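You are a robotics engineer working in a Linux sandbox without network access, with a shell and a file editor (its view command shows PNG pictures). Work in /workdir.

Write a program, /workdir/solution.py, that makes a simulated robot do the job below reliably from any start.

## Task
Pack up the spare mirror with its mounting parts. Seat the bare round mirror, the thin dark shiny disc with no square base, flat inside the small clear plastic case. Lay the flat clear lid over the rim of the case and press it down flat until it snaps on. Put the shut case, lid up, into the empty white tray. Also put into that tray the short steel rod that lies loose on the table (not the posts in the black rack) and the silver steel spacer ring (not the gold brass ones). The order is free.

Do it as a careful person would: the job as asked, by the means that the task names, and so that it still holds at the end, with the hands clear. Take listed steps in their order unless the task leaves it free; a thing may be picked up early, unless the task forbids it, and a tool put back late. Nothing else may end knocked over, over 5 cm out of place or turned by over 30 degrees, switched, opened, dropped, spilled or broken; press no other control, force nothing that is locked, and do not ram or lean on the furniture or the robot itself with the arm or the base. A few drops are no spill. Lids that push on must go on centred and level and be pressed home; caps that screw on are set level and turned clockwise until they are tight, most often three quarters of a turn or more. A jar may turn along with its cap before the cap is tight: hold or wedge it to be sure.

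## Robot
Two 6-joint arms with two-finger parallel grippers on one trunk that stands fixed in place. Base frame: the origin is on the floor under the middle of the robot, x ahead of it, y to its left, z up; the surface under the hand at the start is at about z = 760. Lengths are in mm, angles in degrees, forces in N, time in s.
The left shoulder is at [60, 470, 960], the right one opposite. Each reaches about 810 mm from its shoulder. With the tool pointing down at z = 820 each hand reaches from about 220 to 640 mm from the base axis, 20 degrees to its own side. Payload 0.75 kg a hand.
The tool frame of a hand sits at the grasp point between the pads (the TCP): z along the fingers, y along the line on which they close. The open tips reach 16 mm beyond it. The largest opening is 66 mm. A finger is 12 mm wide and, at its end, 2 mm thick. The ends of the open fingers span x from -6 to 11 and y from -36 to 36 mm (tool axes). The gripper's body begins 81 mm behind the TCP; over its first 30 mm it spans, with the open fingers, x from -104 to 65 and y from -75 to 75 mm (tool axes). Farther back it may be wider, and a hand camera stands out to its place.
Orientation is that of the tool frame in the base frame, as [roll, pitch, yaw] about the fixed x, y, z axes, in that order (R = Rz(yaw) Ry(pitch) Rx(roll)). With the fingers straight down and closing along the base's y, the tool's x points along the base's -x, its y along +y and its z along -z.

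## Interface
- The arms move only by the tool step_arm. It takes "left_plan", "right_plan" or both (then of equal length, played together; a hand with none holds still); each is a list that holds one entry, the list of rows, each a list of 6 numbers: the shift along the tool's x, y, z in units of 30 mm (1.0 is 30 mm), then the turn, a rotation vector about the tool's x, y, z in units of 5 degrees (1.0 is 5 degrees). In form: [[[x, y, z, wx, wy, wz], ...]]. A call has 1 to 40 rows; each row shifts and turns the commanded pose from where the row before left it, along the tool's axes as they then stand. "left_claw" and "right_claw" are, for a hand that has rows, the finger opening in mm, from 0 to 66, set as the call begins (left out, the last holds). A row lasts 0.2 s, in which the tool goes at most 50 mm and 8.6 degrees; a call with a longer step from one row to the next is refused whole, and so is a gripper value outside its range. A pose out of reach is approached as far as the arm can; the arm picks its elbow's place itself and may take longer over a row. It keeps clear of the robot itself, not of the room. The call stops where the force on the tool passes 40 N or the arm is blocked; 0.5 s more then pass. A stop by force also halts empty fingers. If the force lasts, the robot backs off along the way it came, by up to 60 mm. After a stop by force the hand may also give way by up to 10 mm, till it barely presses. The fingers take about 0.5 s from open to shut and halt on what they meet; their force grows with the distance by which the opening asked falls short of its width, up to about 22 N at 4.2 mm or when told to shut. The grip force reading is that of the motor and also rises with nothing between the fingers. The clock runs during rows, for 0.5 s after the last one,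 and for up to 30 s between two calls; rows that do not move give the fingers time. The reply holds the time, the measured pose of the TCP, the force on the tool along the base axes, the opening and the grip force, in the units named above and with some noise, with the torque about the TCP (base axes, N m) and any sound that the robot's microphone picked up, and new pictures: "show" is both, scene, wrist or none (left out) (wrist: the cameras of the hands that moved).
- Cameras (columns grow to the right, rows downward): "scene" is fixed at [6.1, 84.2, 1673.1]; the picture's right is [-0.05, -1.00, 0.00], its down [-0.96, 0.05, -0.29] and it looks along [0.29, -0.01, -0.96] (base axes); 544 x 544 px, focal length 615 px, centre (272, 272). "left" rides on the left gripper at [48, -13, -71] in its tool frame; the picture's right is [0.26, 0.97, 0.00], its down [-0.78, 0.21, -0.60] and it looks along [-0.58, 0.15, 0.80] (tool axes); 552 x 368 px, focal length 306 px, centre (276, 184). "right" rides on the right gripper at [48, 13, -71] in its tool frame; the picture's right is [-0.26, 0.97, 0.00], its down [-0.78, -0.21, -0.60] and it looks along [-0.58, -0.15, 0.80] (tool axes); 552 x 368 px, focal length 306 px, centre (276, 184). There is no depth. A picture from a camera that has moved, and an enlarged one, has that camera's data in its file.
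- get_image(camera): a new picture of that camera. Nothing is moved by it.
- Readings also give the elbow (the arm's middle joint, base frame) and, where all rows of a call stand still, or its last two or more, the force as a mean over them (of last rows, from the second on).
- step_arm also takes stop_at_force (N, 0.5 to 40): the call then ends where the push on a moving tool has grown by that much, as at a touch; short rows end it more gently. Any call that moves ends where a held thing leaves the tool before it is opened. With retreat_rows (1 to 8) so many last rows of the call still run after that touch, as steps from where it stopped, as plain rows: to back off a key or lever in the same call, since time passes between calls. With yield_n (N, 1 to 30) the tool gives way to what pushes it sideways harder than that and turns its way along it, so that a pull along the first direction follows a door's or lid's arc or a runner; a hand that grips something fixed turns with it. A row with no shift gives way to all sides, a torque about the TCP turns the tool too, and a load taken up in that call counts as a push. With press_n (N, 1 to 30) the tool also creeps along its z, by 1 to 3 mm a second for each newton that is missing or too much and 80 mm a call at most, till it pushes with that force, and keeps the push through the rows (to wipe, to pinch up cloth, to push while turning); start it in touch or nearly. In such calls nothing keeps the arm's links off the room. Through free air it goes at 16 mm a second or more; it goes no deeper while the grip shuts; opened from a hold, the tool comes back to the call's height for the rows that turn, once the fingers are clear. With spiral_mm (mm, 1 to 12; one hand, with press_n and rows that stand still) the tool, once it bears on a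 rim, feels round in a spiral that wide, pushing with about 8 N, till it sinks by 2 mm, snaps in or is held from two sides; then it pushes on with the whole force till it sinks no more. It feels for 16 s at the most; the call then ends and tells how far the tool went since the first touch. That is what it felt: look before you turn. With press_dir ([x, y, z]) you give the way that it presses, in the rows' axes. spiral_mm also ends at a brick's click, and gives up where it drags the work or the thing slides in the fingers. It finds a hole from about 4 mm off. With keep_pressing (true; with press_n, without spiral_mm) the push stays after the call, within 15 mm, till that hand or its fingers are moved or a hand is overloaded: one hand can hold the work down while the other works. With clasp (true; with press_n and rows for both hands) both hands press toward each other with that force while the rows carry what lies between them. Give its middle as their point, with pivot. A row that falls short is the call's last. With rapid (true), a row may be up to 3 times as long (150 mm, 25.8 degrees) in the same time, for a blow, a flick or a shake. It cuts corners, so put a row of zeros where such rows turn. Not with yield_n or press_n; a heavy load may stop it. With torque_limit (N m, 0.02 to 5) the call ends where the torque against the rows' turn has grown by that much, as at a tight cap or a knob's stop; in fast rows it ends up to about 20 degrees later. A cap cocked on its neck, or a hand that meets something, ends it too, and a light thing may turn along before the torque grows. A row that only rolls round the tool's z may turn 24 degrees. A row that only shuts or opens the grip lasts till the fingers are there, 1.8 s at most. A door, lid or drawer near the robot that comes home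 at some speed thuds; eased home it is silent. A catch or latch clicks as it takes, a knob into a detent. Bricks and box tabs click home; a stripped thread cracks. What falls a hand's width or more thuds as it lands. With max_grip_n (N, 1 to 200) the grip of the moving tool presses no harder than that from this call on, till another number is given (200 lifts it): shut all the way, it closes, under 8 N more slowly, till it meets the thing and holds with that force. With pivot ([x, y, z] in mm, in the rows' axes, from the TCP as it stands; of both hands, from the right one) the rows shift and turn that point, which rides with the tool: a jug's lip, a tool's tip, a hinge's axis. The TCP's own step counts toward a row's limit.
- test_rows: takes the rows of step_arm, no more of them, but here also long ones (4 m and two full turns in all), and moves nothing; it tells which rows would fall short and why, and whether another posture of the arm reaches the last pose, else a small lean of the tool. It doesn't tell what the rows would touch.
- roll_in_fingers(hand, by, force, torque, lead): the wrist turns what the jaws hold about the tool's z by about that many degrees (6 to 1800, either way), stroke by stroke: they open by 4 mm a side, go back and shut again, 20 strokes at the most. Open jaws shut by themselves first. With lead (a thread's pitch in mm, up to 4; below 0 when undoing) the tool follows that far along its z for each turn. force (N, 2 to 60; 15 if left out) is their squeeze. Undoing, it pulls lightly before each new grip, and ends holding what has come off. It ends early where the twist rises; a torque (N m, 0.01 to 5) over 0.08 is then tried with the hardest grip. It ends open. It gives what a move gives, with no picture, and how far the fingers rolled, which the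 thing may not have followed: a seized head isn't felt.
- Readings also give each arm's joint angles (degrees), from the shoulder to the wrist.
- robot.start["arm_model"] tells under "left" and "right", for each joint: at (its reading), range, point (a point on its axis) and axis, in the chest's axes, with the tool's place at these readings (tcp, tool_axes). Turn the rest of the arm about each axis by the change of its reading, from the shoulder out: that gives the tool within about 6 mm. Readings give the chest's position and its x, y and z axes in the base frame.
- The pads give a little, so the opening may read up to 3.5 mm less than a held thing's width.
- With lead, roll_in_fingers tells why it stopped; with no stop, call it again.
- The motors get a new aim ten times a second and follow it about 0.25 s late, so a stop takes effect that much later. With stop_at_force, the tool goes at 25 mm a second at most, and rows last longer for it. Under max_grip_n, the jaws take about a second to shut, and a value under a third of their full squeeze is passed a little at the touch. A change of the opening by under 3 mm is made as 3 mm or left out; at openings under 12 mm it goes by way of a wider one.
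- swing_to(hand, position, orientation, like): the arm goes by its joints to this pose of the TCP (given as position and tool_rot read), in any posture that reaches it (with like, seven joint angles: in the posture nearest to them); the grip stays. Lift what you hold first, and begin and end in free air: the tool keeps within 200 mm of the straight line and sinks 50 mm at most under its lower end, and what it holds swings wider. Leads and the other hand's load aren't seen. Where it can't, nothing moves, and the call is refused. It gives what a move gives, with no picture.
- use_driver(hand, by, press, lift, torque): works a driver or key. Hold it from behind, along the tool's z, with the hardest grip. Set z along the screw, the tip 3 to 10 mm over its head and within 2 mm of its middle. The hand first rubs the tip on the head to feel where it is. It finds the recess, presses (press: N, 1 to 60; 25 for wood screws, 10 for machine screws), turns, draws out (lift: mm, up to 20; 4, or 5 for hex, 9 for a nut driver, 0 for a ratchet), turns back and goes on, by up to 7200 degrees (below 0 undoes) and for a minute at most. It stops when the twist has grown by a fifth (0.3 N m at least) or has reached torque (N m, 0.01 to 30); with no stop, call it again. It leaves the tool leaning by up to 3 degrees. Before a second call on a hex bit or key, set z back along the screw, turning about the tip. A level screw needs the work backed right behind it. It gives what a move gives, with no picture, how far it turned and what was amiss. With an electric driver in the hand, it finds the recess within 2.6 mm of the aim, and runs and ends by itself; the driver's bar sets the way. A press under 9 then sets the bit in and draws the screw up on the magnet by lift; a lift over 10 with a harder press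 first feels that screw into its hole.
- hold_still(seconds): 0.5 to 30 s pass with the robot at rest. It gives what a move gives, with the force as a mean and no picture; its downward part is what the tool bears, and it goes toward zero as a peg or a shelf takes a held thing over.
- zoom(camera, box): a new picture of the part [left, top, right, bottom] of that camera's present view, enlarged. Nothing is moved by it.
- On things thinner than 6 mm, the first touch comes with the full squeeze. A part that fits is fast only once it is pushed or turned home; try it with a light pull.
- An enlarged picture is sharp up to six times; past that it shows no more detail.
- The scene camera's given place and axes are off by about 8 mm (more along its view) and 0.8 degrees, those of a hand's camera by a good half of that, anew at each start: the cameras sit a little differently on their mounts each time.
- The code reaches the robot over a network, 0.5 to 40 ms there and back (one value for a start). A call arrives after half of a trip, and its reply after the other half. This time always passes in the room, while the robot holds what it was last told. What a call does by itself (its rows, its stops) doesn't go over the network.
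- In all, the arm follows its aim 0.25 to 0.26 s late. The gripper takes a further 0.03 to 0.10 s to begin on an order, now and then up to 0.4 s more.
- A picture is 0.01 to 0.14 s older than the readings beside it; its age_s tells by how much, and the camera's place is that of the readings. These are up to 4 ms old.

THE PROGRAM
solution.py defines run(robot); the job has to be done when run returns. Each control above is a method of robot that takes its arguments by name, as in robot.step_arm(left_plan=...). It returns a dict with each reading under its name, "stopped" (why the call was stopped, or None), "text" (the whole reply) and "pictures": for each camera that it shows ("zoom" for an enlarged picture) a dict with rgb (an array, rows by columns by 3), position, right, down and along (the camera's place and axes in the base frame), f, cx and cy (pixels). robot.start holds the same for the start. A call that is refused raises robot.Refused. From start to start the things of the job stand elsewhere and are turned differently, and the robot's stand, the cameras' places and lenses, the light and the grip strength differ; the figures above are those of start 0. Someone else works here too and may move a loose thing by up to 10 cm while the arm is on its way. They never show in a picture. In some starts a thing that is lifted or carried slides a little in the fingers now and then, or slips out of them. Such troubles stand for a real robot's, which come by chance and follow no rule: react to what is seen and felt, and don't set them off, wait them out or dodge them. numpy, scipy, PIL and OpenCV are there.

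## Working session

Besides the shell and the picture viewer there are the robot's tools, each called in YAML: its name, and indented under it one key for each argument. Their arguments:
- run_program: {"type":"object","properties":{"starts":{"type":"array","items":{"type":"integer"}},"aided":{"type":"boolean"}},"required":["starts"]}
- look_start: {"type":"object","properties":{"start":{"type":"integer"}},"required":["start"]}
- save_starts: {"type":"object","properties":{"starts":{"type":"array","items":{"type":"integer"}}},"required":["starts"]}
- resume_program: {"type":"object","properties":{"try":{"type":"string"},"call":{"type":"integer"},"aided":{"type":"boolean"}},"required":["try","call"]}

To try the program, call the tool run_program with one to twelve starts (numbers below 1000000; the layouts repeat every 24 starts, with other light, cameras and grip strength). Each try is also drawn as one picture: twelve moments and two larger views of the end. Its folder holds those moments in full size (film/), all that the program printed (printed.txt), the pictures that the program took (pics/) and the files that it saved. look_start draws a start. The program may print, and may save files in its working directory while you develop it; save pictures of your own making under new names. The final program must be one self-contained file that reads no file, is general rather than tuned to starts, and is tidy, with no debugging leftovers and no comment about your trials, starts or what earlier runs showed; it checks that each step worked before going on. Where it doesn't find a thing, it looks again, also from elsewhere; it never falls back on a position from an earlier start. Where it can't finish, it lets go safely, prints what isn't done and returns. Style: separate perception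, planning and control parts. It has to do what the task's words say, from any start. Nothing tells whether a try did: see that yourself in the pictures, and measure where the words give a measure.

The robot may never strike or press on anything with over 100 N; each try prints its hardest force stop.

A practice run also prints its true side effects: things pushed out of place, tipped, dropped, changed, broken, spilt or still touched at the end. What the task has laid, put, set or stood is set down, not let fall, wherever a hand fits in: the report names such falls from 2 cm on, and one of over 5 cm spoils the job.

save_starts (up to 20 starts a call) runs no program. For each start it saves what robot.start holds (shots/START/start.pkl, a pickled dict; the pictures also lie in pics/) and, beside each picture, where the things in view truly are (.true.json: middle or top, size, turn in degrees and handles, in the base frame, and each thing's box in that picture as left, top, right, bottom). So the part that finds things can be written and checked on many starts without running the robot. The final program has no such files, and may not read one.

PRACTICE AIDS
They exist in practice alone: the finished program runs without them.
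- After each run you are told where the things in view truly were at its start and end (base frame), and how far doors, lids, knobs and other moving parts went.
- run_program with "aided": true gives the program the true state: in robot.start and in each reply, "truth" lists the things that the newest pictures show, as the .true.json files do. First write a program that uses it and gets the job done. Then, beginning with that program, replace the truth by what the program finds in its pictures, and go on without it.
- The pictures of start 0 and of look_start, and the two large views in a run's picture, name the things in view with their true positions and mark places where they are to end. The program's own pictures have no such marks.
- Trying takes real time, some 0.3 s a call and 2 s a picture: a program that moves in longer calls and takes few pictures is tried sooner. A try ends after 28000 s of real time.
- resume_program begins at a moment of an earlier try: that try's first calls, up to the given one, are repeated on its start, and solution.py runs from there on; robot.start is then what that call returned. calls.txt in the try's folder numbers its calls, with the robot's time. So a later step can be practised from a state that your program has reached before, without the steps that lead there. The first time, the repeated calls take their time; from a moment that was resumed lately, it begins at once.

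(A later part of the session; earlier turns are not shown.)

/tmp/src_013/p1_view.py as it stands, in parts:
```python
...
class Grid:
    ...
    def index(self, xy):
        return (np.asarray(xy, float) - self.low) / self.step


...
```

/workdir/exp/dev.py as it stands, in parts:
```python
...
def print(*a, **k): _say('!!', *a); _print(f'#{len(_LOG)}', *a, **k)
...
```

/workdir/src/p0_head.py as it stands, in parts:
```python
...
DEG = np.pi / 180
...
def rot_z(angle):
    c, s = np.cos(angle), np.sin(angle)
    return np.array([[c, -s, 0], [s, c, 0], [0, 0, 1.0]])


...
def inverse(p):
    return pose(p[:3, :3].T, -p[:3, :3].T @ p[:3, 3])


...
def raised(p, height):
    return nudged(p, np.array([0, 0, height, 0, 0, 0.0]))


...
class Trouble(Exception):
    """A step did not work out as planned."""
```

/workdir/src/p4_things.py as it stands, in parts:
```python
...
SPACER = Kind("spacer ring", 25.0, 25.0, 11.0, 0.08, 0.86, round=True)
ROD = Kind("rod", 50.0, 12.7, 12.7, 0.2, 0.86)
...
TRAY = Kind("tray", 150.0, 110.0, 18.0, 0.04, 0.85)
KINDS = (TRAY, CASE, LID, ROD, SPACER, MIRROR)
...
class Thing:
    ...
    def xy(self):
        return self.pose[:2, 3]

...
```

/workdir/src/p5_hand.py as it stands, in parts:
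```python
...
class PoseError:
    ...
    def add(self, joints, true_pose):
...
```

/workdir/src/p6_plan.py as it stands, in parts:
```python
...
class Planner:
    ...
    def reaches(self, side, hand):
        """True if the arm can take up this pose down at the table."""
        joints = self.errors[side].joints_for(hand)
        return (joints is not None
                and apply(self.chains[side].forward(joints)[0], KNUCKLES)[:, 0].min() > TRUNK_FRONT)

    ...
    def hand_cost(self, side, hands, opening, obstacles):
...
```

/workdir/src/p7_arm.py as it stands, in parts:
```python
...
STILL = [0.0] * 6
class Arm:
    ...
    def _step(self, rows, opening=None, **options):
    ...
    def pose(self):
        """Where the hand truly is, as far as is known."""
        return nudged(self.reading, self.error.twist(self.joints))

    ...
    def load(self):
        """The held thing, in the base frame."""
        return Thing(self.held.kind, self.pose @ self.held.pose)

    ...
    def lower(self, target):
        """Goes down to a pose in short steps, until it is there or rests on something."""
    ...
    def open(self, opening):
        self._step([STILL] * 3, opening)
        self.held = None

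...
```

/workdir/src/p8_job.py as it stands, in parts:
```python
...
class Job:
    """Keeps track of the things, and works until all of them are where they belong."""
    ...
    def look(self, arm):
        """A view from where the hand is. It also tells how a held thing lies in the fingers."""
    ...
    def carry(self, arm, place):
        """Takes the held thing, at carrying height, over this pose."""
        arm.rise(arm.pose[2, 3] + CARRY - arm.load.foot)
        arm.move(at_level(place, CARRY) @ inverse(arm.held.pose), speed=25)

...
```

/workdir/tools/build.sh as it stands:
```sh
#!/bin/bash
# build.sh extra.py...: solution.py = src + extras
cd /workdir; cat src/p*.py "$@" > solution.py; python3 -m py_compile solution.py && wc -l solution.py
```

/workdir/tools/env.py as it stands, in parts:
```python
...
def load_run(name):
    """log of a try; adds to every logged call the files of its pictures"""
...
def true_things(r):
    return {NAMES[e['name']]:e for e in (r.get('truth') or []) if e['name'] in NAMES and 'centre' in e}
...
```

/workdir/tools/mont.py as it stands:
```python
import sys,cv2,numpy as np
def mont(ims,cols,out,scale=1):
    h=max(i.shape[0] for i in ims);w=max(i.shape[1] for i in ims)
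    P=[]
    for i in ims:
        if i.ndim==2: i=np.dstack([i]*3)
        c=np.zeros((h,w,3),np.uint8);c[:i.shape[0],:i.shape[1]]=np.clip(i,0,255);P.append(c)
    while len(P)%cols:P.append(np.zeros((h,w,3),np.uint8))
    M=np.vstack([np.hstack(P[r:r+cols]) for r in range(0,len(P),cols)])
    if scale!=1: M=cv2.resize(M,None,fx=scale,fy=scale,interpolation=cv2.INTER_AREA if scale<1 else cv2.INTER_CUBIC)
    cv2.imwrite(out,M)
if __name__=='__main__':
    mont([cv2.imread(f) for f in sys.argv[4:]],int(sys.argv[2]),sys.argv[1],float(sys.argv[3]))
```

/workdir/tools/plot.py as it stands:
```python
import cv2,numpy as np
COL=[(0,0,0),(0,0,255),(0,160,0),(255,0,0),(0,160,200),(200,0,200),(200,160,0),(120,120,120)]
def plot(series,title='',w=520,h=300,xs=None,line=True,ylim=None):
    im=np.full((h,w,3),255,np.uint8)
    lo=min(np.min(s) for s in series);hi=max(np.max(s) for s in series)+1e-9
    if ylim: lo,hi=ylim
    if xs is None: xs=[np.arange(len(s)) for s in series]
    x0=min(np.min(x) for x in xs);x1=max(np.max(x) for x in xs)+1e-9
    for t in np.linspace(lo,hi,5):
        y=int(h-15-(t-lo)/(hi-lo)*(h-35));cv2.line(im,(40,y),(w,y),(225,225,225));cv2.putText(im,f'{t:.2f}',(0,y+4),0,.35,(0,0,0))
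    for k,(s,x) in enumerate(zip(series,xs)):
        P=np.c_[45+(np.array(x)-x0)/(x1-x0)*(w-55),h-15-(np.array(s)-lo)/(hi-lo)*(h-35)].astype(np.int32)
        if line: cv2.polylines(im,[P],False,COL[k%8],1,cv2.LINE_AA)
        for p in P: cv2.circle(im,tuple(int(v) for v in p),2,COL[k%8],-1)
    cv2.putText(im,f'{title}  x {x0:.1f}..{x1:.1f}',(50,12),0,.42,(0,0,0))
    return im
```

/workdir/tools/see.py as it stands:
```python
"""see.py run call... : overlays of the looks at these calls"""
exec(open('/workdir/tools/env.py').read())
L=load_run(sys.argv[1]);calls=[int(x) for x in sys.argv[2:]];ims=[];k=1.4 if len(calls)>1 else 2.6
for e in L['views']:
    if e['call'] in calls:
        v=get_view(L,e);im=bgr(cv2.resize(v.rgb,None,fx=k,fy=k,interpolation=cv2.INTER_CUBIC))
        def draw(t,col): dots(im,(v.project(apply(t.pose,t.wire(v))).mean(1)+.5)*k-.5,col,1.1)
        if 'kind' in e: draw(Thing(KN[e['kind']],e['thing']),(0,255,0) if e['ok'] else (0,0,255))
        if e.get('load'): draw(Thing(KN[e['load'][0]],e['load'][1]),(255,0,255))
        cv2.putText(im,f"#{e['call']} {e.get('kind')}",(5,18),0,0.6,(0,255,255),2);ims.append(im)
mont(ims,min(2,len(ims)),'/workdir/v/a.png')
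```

```bash
cd /workdir; rm exp/resume_note.txt; cat > exp/wall.py <<'E'
# ---- DEV: only rod and spacer; the rod is left along the tray's wall, the spacer on its rim
_DROPPED = set()
_un = Job.undone
Job.undone = lambda j: [p for p in _un(j) if p[1] in (ROD, SPACER)]
_lu = Job.line_up
def _lu2(j, arm, base):
    kind = arm.held.kind
    if kind not in _DROPPED:
        _DROPPED.add(kind)
        rng = np.random.default_rng(int(abs(j.robot.start['right_position'][0] * 1000 + j.robot.start['left_force'][0] * 10)) + KINDS.index(kind))
        tray, opts = j.things[TRAY], []
        for x, y, t in ((0, 1, 0), (0, -1, 0), (1, 0, 90), (-1, 0, 90)):
            gap = 7.0 if kind is ROD else rng.uniform(-7, 7)
            along = rng.uniform(-20, 20)
            for flip in (0, 180):
                p = tray.pose @ pose(rot_z((t + flip) * DEG), (x * (75 + gap) + abs(y) * along, y * (55 + gap) + abs(x) * along, 0))
                if kind is SPACER: p[:3, :3] = arm.load.pose[:3, :3]
                h = p @ inverse(arm.held.pose)
                c = j.planner.hand_cost(arm.side, h[None], 30, [])[0] + np.linalg.norm(p[:2, 3] - arm.load.xy) / 30
                if j.planner.reaches(arm.side, h): opts.append((c, p))
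        p = min(opts, key=lambda o: o[0])[1]
        j.carry(arm, p); j.look(arm)
        if kind is ROD: arm.lower(raised(p, 18) @ inverse(arm.held.pose))
        else: j.carry(arm, p)
        print(f'DROP {kind.name} at 0.00 {arm.load.xy.round()}')
        arm._step([STILL] * 6, kind.width + 6)
        raise Trouble('dropped')
    return _lu(j, arm, base)
Job.line_up = _lu2
E
tools/build.sh exp/dev.py exp/wall.py
```

```text
2058 solution.py
```

run_program:
  starts: [24,27,29,32,36,37]
  aided: true

```text
start 24: the program ran to its end; ended at 188 s after 137 calls; force stops 0; side effects: edge spacer tipped; picture: runs/027_start24/film.png
truly, at the start (base frame, mm): round mirror middle [259.0, -66.0, 763.0], turned -166.0 degrees; edge case top [337.0, 15.0, 764.0], turned -5.0 degrees; clear optics case middle [337.0, 15.0, 771.0], turned -5.0 degrees; drying tray top [353.0, 292.0, 761.0], turned -178.0 degrees; steel post middle [357.0, 162.0, 766.0], turned 91.0 degrees; drying tray middle [353.0, 292.0, 769.0], turned -178.0 degrees; steel spacer middle [225.0, 101.0, 765.0], turned -66.0 degrees; lid middle [535.0, 385.0, 943.0], turned -90.0 degrees; lid middle [520.0, 210.0, 810.0], turned -90.0 degrees; deionised water bottle middle [535.0, 385.0, 854.0], turned -90.0 degrees; long optical post middle [510.0, -20.0, 803.0], turned -90.0 degrees; lab beaker middle [535.0, 290.0, 807.0], turned -90.0 degrees; optics case lid middle [350.0, -140.0, 763.0], turned -90.0 degrees; short optical post middle [510.0, -60.0, 791.0], turned -90.0 degrees; crystal jar middle [520.0, 210.0, 786.0], turned -90.0 degrees; post rack middle [510.0, -80.0, 773.0], turned -90.0 degrees
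truly, at the end (base frame, mm): round mirror middle [259.0, -66.0, 763.0], turned -166.0 degrees; edge case top [337.0, 15.0, 764.0], turned -5.0 degrees; clear optics case middle [337.0, 15.0, 771.0], turned -5.0 degrees; drying tray top [354.0, 292.0, 761.0], turned -177.0 degrees; steel post middle [330.0, 274.0, 770.0], turned 93.0 degrees; drying tray middle [354.0, 292.0, 769.0], turned -177.0 degrees; steel spacer middle [322.0, 308.0, 769.0], turned 104.0 degrees; lid middle [535.0, 385.0, 943.0], turned -90.0 degrees; waveplate lever middle [564.0, -429.0, 854.0], turned to -0.0 degrees (shut 0.0, open 46.0); deionised water bottle middle [535.0, 385.0, 854.0], turned -90.0 degrees; cured mirror middle [483.0, -400.0, 768.0], turned -98.0 degrees; hex key middle [485.0, -540.0, 762.0], turned -90.0 degrees; upper mirror knob middle [517.0, -232.0, 862.0], turned to 0.0 degrees (shut 0.0, open 120.0); filter wheel middle [584.0, -618.0, 845.0], turned to 0.0 degrees (shut 0.0, open 270.0); lab beaker middle [535.0, 290.0, 807.0], turned -90.0 degrees; lower mirror knob middle [541.0, -208.0, 828.0], turned to 0.0 degrees (shut 0.0, open 120.0)
truly, parts that move: upper mirror knob turns from 0 (shut) to 120 (open) degrees: 0 at the start, 0 to 0 on the way, 0 at the end; lower mirror knob turns from 0 (shut) to 120 (open) degrees: 0 at the start, 0 to 0 on the way, 0 at the end; waveplate lever turns from 0 (shut) to 46 (open) degrees: -0 at the start, -0 to -0 on the way, -0 at the end; filter wheel turns from 0 (shut) to 270 (open) degrees: 0 at the start, 0 to 0 on the way, 0 at the end
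#24 DROP spacer ring at 0.00 [371. 231.]
#25 dropped
#74 DROP rod at 0.00 [347. 227.]
#75 dropped
#91 the rod is not where it was
#137 the job is done
calls 137 pics 60 cpu 18

start 27: the program ran to its end; ended at 229 s after 172 calls; force stops 0; side effects: edge spacer tipped; picture: runs/027_start27/film.png
truly, at the start (base frame, mm): round mirror middle [258.0, -41.0, 763.0], turned 148.0 degrees; edge case top [386.0, -26.0, 764.0], turned -102.0 degrees; clear optics case middle [386.0, -26.0, 771.0], turned -102.0 degrees; drying tray top [327.0, 306.0, 761.0], turned 64.0 degrees; steel post middle [456.0, 186.0, 766.0], turned 174.0 degrees; drying tray middle [327.0, 306.0, 769.0], turned 64.0 degrees; steel spacer middle [349.0, 55.0, 765.0], turned 172.0 degrees; long optical post middle [510.0, -20.0, 803.0], turned -90.0 degrees; optics case lid middle [350.0, -140.0, 763.0], turned -90.0 degrees; short optical post middle [510.0, -60.0, 791.0], turned -90.0 degrees; post rack middle [510.0, -80.0, 773.0], turned -90.0 degrees; thumbscrew middle [508.0, 87.0, 775.0], turned -90.0 degrees; lid middle [535.0, 385.0, 943.0], turned -90.0 degrees; thumbscrew middle [532.0, 64.0, 775.0], turned -90.0 degrees; screw tray middle [520.0, 100.0, 771.0], turned -90.0 degrees; thumbscrew middle [508.0, 133.0, 775.0], turned -90.0 degrees
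truly, at the end (base frame, mm): round mirror middle [258.0, -41.0, 763.0], turned 148.0 degrees; edge case top [386.0, -26.0, 764.0], turned -102.0 degrees; clear optics case middle [386.0, -26.0, 771.0], turned -102.0 degrees; drying tray top [327.0, 306.0, 761.0], turned 65.0 degrees; steel post middle [383.0, 278.0, 766.0], turned 155.0 degrees; drying tray middle [327.0, 306.0, 769.0], turned 65.0 degrees; steel spacer middle [316.0, 266.0, 769.0], turned 139.0 degrees; waveplate lever middle [564.0, -429.0, 854.0], turned to -0.0 degrees (shut 0.0, open 46.0); deionised water bottle middle [535.0, 385.0, 854.0], turned -90.0 degrees; cured mirror middle [483.0, -400.0, 768.0], turned -98.0 degrees; hex key middle [485.0, -540.0, 762.0], turned -90.0 degrees; filter wheel middle [584.0, -618.0, 845.0], turned to 0.0 degrees (shut 0.0, open 270.0); lab beaker middle [535.0, 290.0, 807.0], turned -90.0 degrees; optics case lid middle [350.0, -140.0, 763.0], turned -90.0 degrees; lid middle [520.0, 210.0, 810.0], turned -90.0 degrees; crystal jar middle [520.0, 210.0, 786.0], turned -90.0 degrees
truly, parts that move: waveplate lever turns from 0 (shut) to 46 (open) degrees: -0 at the start, -0 to -0 on the way, -0 at the end; filter wheel turns from 0 (shut) to 270 (open) degrees: 0 at the start, 0 to 0 on the way, 0 at the end
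#25 DROP spacer ring at 0.00 [305. 232.]
#26 dropped
#54 DROP rod at 0.00 [385. 272.]
#55 dropped
#73 the rod is not where it was
#88 the rod is not where it was
#103 the rod is not where it was
#118 the rod is not where it was
#133 the rod is not where it was
#148 the rod is not where it was
#163 the rod is not where it was
#172 the rod is not in the tray
calls 172 pics 102 cpu 28

start 29: the program ran to its end; ended at 297 s after 193 calls; force stops 0; side effects: edge spacer tipped; picture: runs/027_start29/film.png
truly, at the start (base frame, mm): round mirror middle [317.0, -63.0, 763.0], turned 11.0 degrees; edge case top [404.0, -46.0, 764.0], turned 67.0 degrees; clear optics case middle [404.0, -46.0, 771.0], turned 67.0 degrees; drying tray top [362.0, 221.0, 761.0], turned 158.0 degrees; steel post middle [352.0, 60.0, 766.0], turned -100.0 degrees; drying tray middle [362.0, 221.0, 769.0], turned 158.0 degrees; steel spacer middle [280.0, 62.0, 765.0], turned 27.0 degrees; optics case lid middle [350.0, -140.0, 763.0], turned -90.0 degrees; long optical post middle [510.0, -20.0, 803.0], turned -90.0 degrees; short optical post middle [510.0, -60.0, 791.0], turned -90.0 degrees; lid middle [520.0, 210.0, 810.0], turned -90.0 degrees; post rack middle [510.0, -80.0, 773.0], turned -90.0 degrees; crystal jar middle [520.0, 210.0, 786.0], turned -90.0 degrees; lower mirror knob middle [541.0, -208.0, 828.0], turned to 0.0 degrees (shut 0.0, open 120.0); lab beaker middle [535.0, 290.0, 807.0], turned -90.0 degrees; thumbscrew middle [508.0, 133.0, 775.0], turned -90.0 degrees
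truly, at the end (base frame, mm): round mirror middle [317.0, -63.0, 763.0], turned 11.0 degrees; edge case top [404.0, -46.0, 764.0], turned 67.0 degrees; clear optics case middle [404.0, -46.0, 771.0], turned 67.0 degrees; drying tray top [362.0, 221.0, 761.0], turned 158.0 degrees; steel post middle [337.0, 165.0, 766.0], turned 68.0 degrees; drying tray middle [362.0, 221.0, 769.0], turned 158.0 degrees; steel spacer middle [331.0, 214.0, 769.0], turned -57.0 degrees; waveplate lever middle [564.0, -428.0, 854.0], turned to -0.0 degrees (shut 0.0, open 46.0); cured mirror middle [483.0, -400.0, 768.0], turned -98.0 degrees; hex key middle [485.0, -540.0, 762.0], turned -90.0 degrees; upper mirror knob middle [517.0, -232.0, 862.0], turned to 0.0 degrees (shut 0.0, open 120.0); filter wheel middle [584.0, -618.0, 845.0], turned to 0.0 degrees (shut 0.0, open 270.0); lab beaker middle [535.0, 290.0, 807.0], turned -90.0 degrees; lower mirror knob middle [541.0, -208.0, 828.0], turned to 0.0 degrees (shut 0.0, open 120.0); optics case lid middle [350.0, -140.0, 763.0], turned -90.0 degrees; lid middle [520.0, 210.0, 810.0], turned -90.0 degrees
truly, parts that move: lower mirror knob turns from 0 (shut) to 120 (open) degrees: 0 at the start, 0 to 0 on the way, 0 at the end; waveplate lever turns from 0 (shut) to 46 (open) degrees: -0 at the start, -0 to -0 on the way, -0 at the end; upper mirror knob turns from 0 (shut) to 120 (open) degrees: 0 at the start, 0 to 0 on the way, 0 at the end; filter wheel turns from 0 (shut) to 270 (open) degrees: 0 at the start, 0 to 0 on the way, 0 at the end
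#24 DROP spacer ring at 0.00 [320. 178.]
#25 dropped
#41 the rod is not where it was
#64 DROP rod at 0.00 [333. 162.]
#65 dropped
#109 the rod is not where it was
#124 the rod is not where it was
#139 the rod is not where it was
#154 the rod is not where it was
#169 the rod is not where it was
#184 the rod is not where it was
#193 the rod is not in the tray
calls 193 pics 110 cpu 32

start 32: the program ran to its end; ended at 205 s after 157 calls; force stops 0; side effects: edge spacer tipped; picture: runs/027_start32/film.png
truly, at the start (base frame, mm): round mirror middle [264.0, -108.0, 763.0], turned 165.0 degrees; edge case top [345.0, 37.0, 764.0], turned 119.0 degrees; clear optics case middle [345.0, 37.0, 771.0], turned 119.0 degrees; drying tray top [331.0, 218.0, 761.0], turned 0.0 degrees; steel post middle [432.0, 52.0, 766.0], turned -62.0 degrees; drying tray middle [331.0, 218.0, 769.0], turned 0.0 degrees; steel spacer middle [239.0, 52.0, 765.0], turned 60.0 degrees; optics case lid middle [350.0, -140.0, 763.0], turned -90.0 degrees; long optical post middle [510.0, -20.0, 803.0], turned -90.0 degrees; short optical post middle [510.0, -60.0, 791.0], turned -90.0 degrees; post rack middle [510.0, -80.0, 773.0], turned -90.0 degrees; lid middle [535.0, 385.0, 943.0], turned -90.0 degrees; upper mirror knob middle [517.0, -232.0, 862.0], turned to 0.0 degrees (shut 0.0, open 120.0); lower mirror knob middle [541.0, -208.0, 828.0], turned to 0.0 degrees (shut 0.0, open 120.0); lid middle [520.0, 210.0, 810.0], turned -90.0 degrees; thumbscrew middle [508.0, 87.0, 775.0], turned -90.0 degrees
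truly, at the end (base frame, mm): round mirror middle [264.0, -108.0, 763.0], turned 165.0 degrees; edge case top [345.0, 37.0, 764.0], turned 119.0 degrees; clear optics case middle [345.0, 37.0, 771.0], turned 119.0 degrees; drying tray top [331.0, 220.0, 761.0], turned 0.0 degrees; steel post middle [355.0, 249.0, 770.0], turned -90.0 degrees; drying tray middle [331.0, 220.0, 769.0], turned 0.0 degrees; steel spacer middle [354.0, 202.0, 769.0], turned 123.0 degrees; waveplate lever middle [564.0, -428.0, 854.0], turned to -0.0 degrees (shut 0.0, open 46.0); cured mirror middle [483.0, -400.0, 768.0], turned -98.0 degrees; hex key middle [485.0, -540.0, 762.0], turned -90.0 degrees; upper mirror knob middle [517.0, -232.0, 862.0], turned to 0.0 degrees (shut 0.0, open 120.0); filter wheel middle [584.0, -618.0, 845.0], turned to 0.0 degrees (shut 0.0, open 270.0); lab beaker middle [535.0, 290.0, 807.0], turned -90.0 degrees; lower mirror knob middle [541.0, -208.0, 828.0], turned to 0.0 degrees (shut 0.0, open 120.0); lid middle [520.0, 210.0, 810.0], turned -90.0 degrees; optics case lid middle [350.0, -140.0, 763.0], turned -90.0 degrees
truly, parts that move: upper mirror knob turns from 0 (shut) to 120 (open) degrees: 0 at the start, 0 to 0 on the way, 0 at the end; lower mirror knob turns from 0 (shut) to 120 (open) degrees: 0 at the start, 0 to 0 on the way, 0 at the end; waveplate lever turns from 0 (shut) to 46 (open) degrees: -0 at the start, -0 to -0 on the way, -0 at the end; filter wheel turns from 0 (shut) to 270 (open) degrees: 0 at the start, 0 to 0 on the way, 0 at the end
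#19 the spacer ring is not where it was
#43 DROP spacer ring at 0.00 [265. 218.]
#44 dropped
#102 DROP rod at 0.00 [342. 170.]
#103 dropped
#157 the job is done
calls 157 pics 76 cpu 22

start 36: the program ran to its end; ended at 174 s after 123 calls; force stops 0; side effects: edge spacer tipped; picture: runs/027_start36/film.png
truly, at the start (base frame, mm): round mirror middle [222.0, 127.0, 763.0], turned -2.0 degrees; edge case top [279.0, 22.0, 764.0], turned -172.0 degrees; clear optics case middle [279.0, 22.0, 771.0], turned -172.0 degrees; drying tray top [265.0, 345.0, 761.0], turned 5.0 degrees; steel post middle [414.0, 204.0, 766.0], turned 173.0 degrees; drying tray middle [265.0, 345.0, 769.0], turned 5.0 degrees; steel spacer middle [319.0, 120.0, 765.0], turned -164.0 degrees; optics case lid middle [350.0, -90.0, 763.0], turned -90.0 degrees; long optical post middle [510.0, 30.0, 803.0], turned -90.0 degrees; short optical post middle [510.0, -10.0, 791.0], turned -90.0 degrees; lid middle [535.0, 435.0, 943.0], turned -90.0 degrees; post rack middle [510.0, -30.0, 773.0], turned -90.0 degrees; thumbscrew middle [508.0, 137.0, 775.0], turned -90.0 degrees; lower mirror knob middle [541.0, -158.0, 828.0], turned to 0.0 degrees (shut 0.0, open 120.0); thumbscrew middle [532.0, 114.0, 775.0], turned -90.0 degrees; screw tray middle [520.0, 150.0, 771.0], turned -90.0 degrees
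truly, at the end (base frame, mm): round mirror middle [222.0, 127.0, 763.0], turned -2.0 degrees; edge case top [279.0, 22.0, 764.0], turned -172.0 degrees; clear optics case middle [279.0, 22.0, 771.0], turned -172.0 degrees; drying tray top [322.0, 349.0, 761.0], turned 3.0 degrees; steel post middle [297.0, 373.0, 770.0], turned 93.0 degrees; drying tray middle [322.0, 349.0, 769.0], turned 3.0 degrees; steel spacer middle [283.0, 330.0, 769.0], turned 137.0 degrees; lid middle [535.0, 435.0, 943.0], turned -90.0 degrees; deionised water bottle middle [535.0, 435.0, 854.0], turned -90.0 degrees; hex key middle [485.0, -490.0, 762.0], turned -90.0 degrees; waveplate lever middle [564.0, -378.0, 854.0], turned to -0.0 degrees (shut 0.0, open 46.0); cured mirror middle [483.0, -350.0, 768.0], turned -98.0 degrees; filter wheel middle [584.0, -568.0, 845.0], turned to 0.0 degrees (shut 0.0, open 270.0); beam shutter middle [560.0, -642.0, 865.0], slid to 0.0 (shut 0.0, open 25.0); lab beaker middle [535.0, 340.0, 807.0], turned -90.0 degrees; lid middle [520.0, 260.0, 810.0], turned -90.0 degrees
truly, parts that move: lower mirror knob turns from 0 (shut) to 120 (open) degrees: 0 at the start, 0 to 0 on the way, 0 at the end; waveplate lever turns from 0 (shut) to 46 (open) degrees: -0 at the start, -0 to -0 on the way, -0 at the end; upper mirror knob turns from 0 (shut) to 120 (open) degrees: 0 at the start, 0 to 0 on the way, 0 at the end; filter wheel turns from 0 (shut) to 270 (open) degrees: 0 at the start, 0 to 0 on the way, 0 at the end; beam shutter slides from 0 (shut) to 25 (open) mm: 0 at the start, 0 to 0 on the way, 0 at the end
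#24 DROP spacer ring at 0.00 [252. 288.]
#25 dropped
#75 DROP rod at 0.00 [310. 286.]
#76 dropped
#123 the job is done
calls 123 pics 49 cpu 18

start 37: the program ran to its end; ended at 359 s after 213 calls; force stops 0; side effects: edge spacer tipped; picture: runs/027_start37/film.png
truly, at the start (base frame, mm): round mirror middle [323.0, 98.0, 763.0], turned 17.0 degrees; edge case top [393.0, 24.0, 764.0], turned 106.0 degrees; clear optics case middle [393.0, 24.0, 771.0], turned 106.0 degrees; drying tray top [309.0, 324.0, 761.0], turned 70.0 degrees; steel post middle [369.0, 180.0, 766.0], turned -7.0 degrees; drying tray middle [309.0, 324.0, 769.0], turned 70.0 degrees; steel spacer middle [242.0, 137.0, 765.0], turned 173.0 degrees; optics case lid middle [350.0, -90.0, 763.0], turned -90.0 degrees; long optical post middle [510.0, 30.0, 803.0], turned -90.0 degrees; lid middle [535.0, 435.0, 943.0], turned -90.0 degrees; short optical post middle [510.0, -10.0, 791.0], turned -90.0 degrees; post rack middle [510.0, -30.0, 773.0], turned -90.0 degrees; thumbscrew middle [508.0, 137.0, 775.0], turned -90.0 degrees; upper mirror knob middle [517.0, -182.0, 862.0], turned to 0.0 degrees (shut 0.0, open 120.0); thumbscrew middle [532.0, 114.0, 775.0], turned -90.0 degrees; lower mirror knob middle [541.0, -158.0, 828.0], turned to 0.0 degrees (shut 0.0, open 120.0)
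truly, at the end (base frame, mm): round mirror middle [323.0, 98.0, 763.0], turned 17.0 degrees; edge case top [393.0, 24.0, 764.0], turned 106.0 degrees; clear optics case middle [393.0, 24.0, 771.0], turned 106.0 degrees; drying tray top [310.0, 326.0, 761.0], turned 70.0 degrees; steel post middle [326.0, 295.0, 770.0], turned -19.0 degrees; drying tray middle [310.0, 326.0, 769.0], turned 70.0 degrees; steel spacer middle [281.0, 296.0, 769.0], turned 115.0 degrees; lid middle [535.0, 435.0, 943.0], turned -90.0 degrees; deionised water bottle middle [535.0, 435.0, 854.0], turned -90.0 degrees; hex key middle [485.0, -490.0, 762.0], turned -90.0 degrees; waveplate lever middle [564.0, -378.0, 854.0], turned to -0.0 degrees (shut 0.0, open 46.0); filter wheel middle [584.0, -568.0, 845.0], turned to 0.0 degrees (shut 0.0, open 270.0); beam shutter middle [560.0, -642.0, 865.0], slid to 0.0 (shut 0.0, open 25.0); lab beaker middle [543.0, 344.0, 807.0], turned -83.0 degrees; upper mirror knob middle [517.0, -182.0, 862.0], turned to 0.0 degrees (shut 0.0, open 120.0); lid middle [557.0, 282.0, 810.0], turned -67.0 degrees
truly, parts that move: upper mirror knob turns from 0 (shut) to 120 (open) degrees: 0 at the start, 0 to 0 on the way, 0 at the end; lower mirror knob turns from 0 (shut) to 120 (open) degrees: 0 at the start, 0 to 0 on the way, 0 at the end; waveplate lever turns from 0 (shut) to 46 (open) degrees: -0 at the start, -0 to -0 on the way, -0 at the end; filter wheel turns from 0 (shut) to 270 (open) degrees: 0 at the start, 0 to 0 on the way, 0 at the end; beam shutter slides from 0 (shut) to 25 (open) mm: 0 at the start, 0 to 0 on the way, 0 at the end
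#24 DROP spacer ring at 0.00 [274. 258.]
#25 dropped
#76 the spacer ring is not where it was
#121 the spacer ring is nowhere to be seen
#140 DROP rod at 0.00 [272. 251.]
#141 dropped
#213 the job is done
calls 213 pics 94 cpu 32
```

```bash
cd /workdir; for s in 24 27 29; do echo == $s; sed -n '/DROP rod/,$p' runs/027_start$s/trace.txt | grep -v "spot [tclms]\|held" | cut -c1-140 | head -22; done; python3 - <<'E'
exec(open('/workdir/tools/env.py').read())
for s in (24,27,29,32,36,37):
    L=load_run(f'027_start{s}'); out=[]
    for i,(n,k,r) in enumerate(L['log']):
        t=true_things(r).get('SPACER')
        if t and n=='get_image': out.append((i+1,t['centre'],t['tilt']))
    print(s,out[:4],out[-1][2])
E
```

```text
== 24
#74 !! DROP rod at 0.00 [347. 227.]
#75 !! dropped
#85   spot rod: (346.7,226.5,760.0 y2.2 t0.0) s0.99
#85 PLAN rod -> tray left cost 30.4
#87   l sees rod: NO hand (346.6,232.4,800.2 y-87.9 t1.1) 
#89   l sees rod: NO hand (346.0,267.9,822.7 y-87.8 t0.7) 
#91   l sees rod: NO hand (345.2,248.6,817.5 y-62.9 t2.0) 
#91 !! the rod is not where it was
#100   spot rod: (346.7,226.5,760.0 y2.2 t0.0) s0.99
#100 PLAN rod -> tray left cost 32.9
#102   l sees rod: (346.5,226.0,759.9 y2.1 t0.0) moved 0.6 s0.79 v1.00 hand (347.2,229.6,802.5 y-88.2 t1.1) 
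#104   l sees rod: NO hand (347.1,223.2,774.7 y-87.5 t0.2) 
#104 PLAN rod -> tray left cost 32.4
#107   l sees rod: (346.5,226.0,759.9 y2.3 t0.0) moved 0.1 s0.83 v1.00 hand (346.3,226.9,807.8 y-87.9 t0.4) 
#109   l sees rod: NO hand (345.5,223.1,774.4 y-87.7 t0.4) 
#112   lowered 4>3.9/6N 2>2.1/6N 0>-0.7/5N off [-0.2  0.5 -0.7  0.2  0.2 -0.1]
#113   grip w49.1
#117   l sees tray: (353.3,289.3,760.2 y2.5 t0.0) kept 0.0 s0.94 v1.00 hand (355.2,266.2,803.6 y-87.5 t0.4) 
#120   is_gone tray False
#125   lowered 4>4.2/6N 4>4.2/4N 2>2.1/4N 0>-0.0/6N off [-0.4  0.4 -0.   0.2 -0.1  0.3]
#128   l sees rod: (329.7,269.8,764.0 y2.9 t0.0) moved 1.8 s1.00 v1.00 hand (331.6,270.8,809.3 y-87.4 t0.6) 
#137   spot rod: (329.1,270.9,764.0 y3.1 t0.0) s0.85
== 27
#54 !! DROP rod at 0.00 [385. 272.]
#55 !! dropped
#65   spot rod: NO
#67   spot rod: (384.3,272.6,760.0 y65.0 t0.0) s1.00
#67 PLAN rod -> tray left cost 30.4
#69   l sees rod: NO hand (383.7,271.4,807.6 y-24.8 t0.6) 
#71   l sees rod: NO hand (353.9,287.1,828.9 y-24.9 t0.6) 
#73   l sees rod: NO hand (367.5,276.9,823.8 y0.6 t0.4) 
#73 !! the rod is not where it was
#82   spot rod: (383.7,271.9,760.0 y64.9 t0.0) s0.98
#82 PLAN rod -> tray left cost 33.1
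#84   l sees rod: NO hand (384.5,277.5,803.3 y-24.9 t0.9) 
#86   l sees rod: NO hand (353.8,293.0,824.0 y-24.9 t0.9) 
#88   l sees rod: NO hand (368.8,284.7,821.7 y0.3 t1.7) 
#88 !! the rod is not where it was
#97   spot rod: (383.7,271.9,760.0 y64.8 t0.0) s0.98
#97 PLAN rod -> tray left cost 35.7
#99   l sees rod: NO hand (383.6,275.4,801.8 y-25.1 t0.9) 
#101   l sees rod: NO hand (352.3,290.4,823.7 y-25.1 t0.9) 
#103   l sees rod: NO hand (370.1,282.8,819.9 y0.1 t1.3) 
#103 !! the rod is not where it was
#112   spot rod: (383.7,271.9,760.0 y64.8 t0.0) s0.98
== 29
#64 !! DROP rod at 0.00 [333. 162.]
#65 !! dropped
#75   spot rod: NO
#77   spot rod: NO
#79   spot rod: NO
#85   spot rod: NO
#87   spot rod: NO
#89   spot rod: NO
#93   spot rod: NO
#95   spot rod: NO
#97   spot rod: NO
#99   spot rod: NO
#101   spot rod: NO
#103   spot rod: (333.4,162.7,760.0 y157.6 t0.0) s1.00
#103 PLAN rod -> tray left cost 32.5
#105   l sees rod: NO hand (333.2,161.0,805.6 y-112.6 t0.3) 
#107   l sees rod: NO hand (347.0,194.8,827.5 y-112.2 t0.6) 
#109   l sees rod: NO hand (338.3,176.0,824.6 y-87.2 t0.4) 
#109 !! the rod is not where it was
#118   spot rod: (334.2,165.0,760.0 y157.8 t0.0) s0.91
#118 PLAN rod -> tray left cost 40.5
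#120   l sees rod: NO hand (335.2,171.0,799.0 y-112.3 t9.3) 
24 [(3, [225.0, 101.0, 765.0], 0), (79, [322.0, 308.0, 769.0], 180), (94, [322.0, 308.0, 769.0], 180), (131, [322.0, 308.0, 769.0], 180)] 180
27 [(3, [349.0, 55.0, 765.0], 0), (30, [316.0, 266.0, 769.0], 180), (59, [316.0, 266.0, 769.0], 180), (76, [316.0, 266.0, 769.0], 180)] 180
29 [(3, [280.0, 62.0, 765.0], 0), (29, [331.0, 214.0, 769.0], 180), (44, [331.0, 214.0, 769.0], 180), (69, [331.0, 214.0, 769.0], 180)] 180
32 [(3, [239.0, 52.0, 765.0], 0), (22, [227.0, 110.0, 765.0], 0), (107, [354.0, 202.0, 769.0], 180), (148, [354.0, 202.0, 769.0], 180)] 180
36 [(3, [319.0, 120.0, 765.0], 0), (80, [283.0, 330.0, 769.0], 180), (117, [283.0, 330.0, 769.0], 180)] 180
37 [(3, [242.0, 137.0, 765.0], 0), (29, [280.0, 247.0, 773.0], 90), (79, [280.0, 247.0, 773.0], 90), (145, [281.0, 228.0, 765.0], 180)] 180
```

```bash
cd /workdir; sed -n '/DROP spacer/,/DROP rod/p' runs/027_start37/trace.txt | grep -v "spot [tclmr]\|held" | cut -c1-140; python3 tools/see.py 027_start27 69 71 73 84 86 88
```

```text
#24 !! DROP spacer ring at 0.00 [274. 258.]
#25 !! dropped
#37   spot spacer ring: NO
#39   spot spacer ring: NO
#41   spot spacer ring: NO
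#47   spot spacer ring: NO
#49   spot spacer ring: NO
#51   spot spacer ring: NO
#55   spot spacer ring: NO
#57   spot spacer ring: NO
#59   spot spacer ring: NO
#61   spot spacer ring: NO
#63   spot spacer ring: (527.0,262.7,760.0 y0.0 t0.0) s0.93
#63 PLAN spacer ring -> tray left cost 7.3
#65   l sees spacer ring: NO hand (526.6,261.3,806.7 y-0.0 t0.8) 
#67   l sees spacer ring: (530.4,260.7,760.0 y0.0 t0.0) moved 4.0 s0.80 v1.00 hand (494.0,263.7,823.1 y0.2 t1.0) 
#69   l sees spacer ring: NO hand (529.6,260.3,774.5 y0.0 t1.0) 
#69 PLAN spacer ring -> tray left cost 7.6
#72   l sees spacer ring: NO hand (532.0,261.4,808.8 y74.7 t0.8) 
#74   l sees spacer ring: NO hand (519.3,229.9,821.8 y75.1 t0.1) 
#76   l sees spacer ring: NO hand (529.0,244.8,832.1 y100.0 t0.5) 
#76 !! the spacer ring is not where it was
#87   spot spacer ring: NO
#89   spot spacer ring: NO
#91   spot spacer ring: NO
#95   spot spacer ring: NO
#97   spot spacer ring: NO
#99   spot spacer ring: NO
#103   spot spacer ring: NO
#105   spot spacer ring: NO
#107   spot spacer ring: NO
#109   spot spacer ring: NO
#111   spot spacer ring: NO
#113   spot spacer ring: NO
#115   spot spacer ring: NO
#119   spot spacer ring: NO
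#121   spot spacer ring: NO
#121 !! the spacer ring is nowhere to be seen
#121 PLAN rod -> tray left cost 1.0
#125   l sees rod: (364.1,183.3,759.9 y83.4 t0.0) moved 0.3 s0.99 v1.00 hand (362.0,183.2,798.9 y83.5 t1.7) 
#127   l sees rod: (364.0,183.3,759.9 y83.4 t0.0) moved 0.2 s0.99 v1.00 hand (362.9,184.2,775.9 y83.2 t0.1) 
#130   lowered 4>3.7/5N 2>2.2/5N 0>0.3/6N off [-1.  -1.4  0.3 -0.1 -0.1  0.5]
#131   grip w11.4
#140   lowered 4>4.8/14N 4>3.9/10N 2>3.4/20N 2>3.3/18N 0>3.6/26N off [ 1.2 -1.7  3.6 -0.4 -0.3 -0.3]
#140 !! DROP rod at 0.00 [272. 251.]
```

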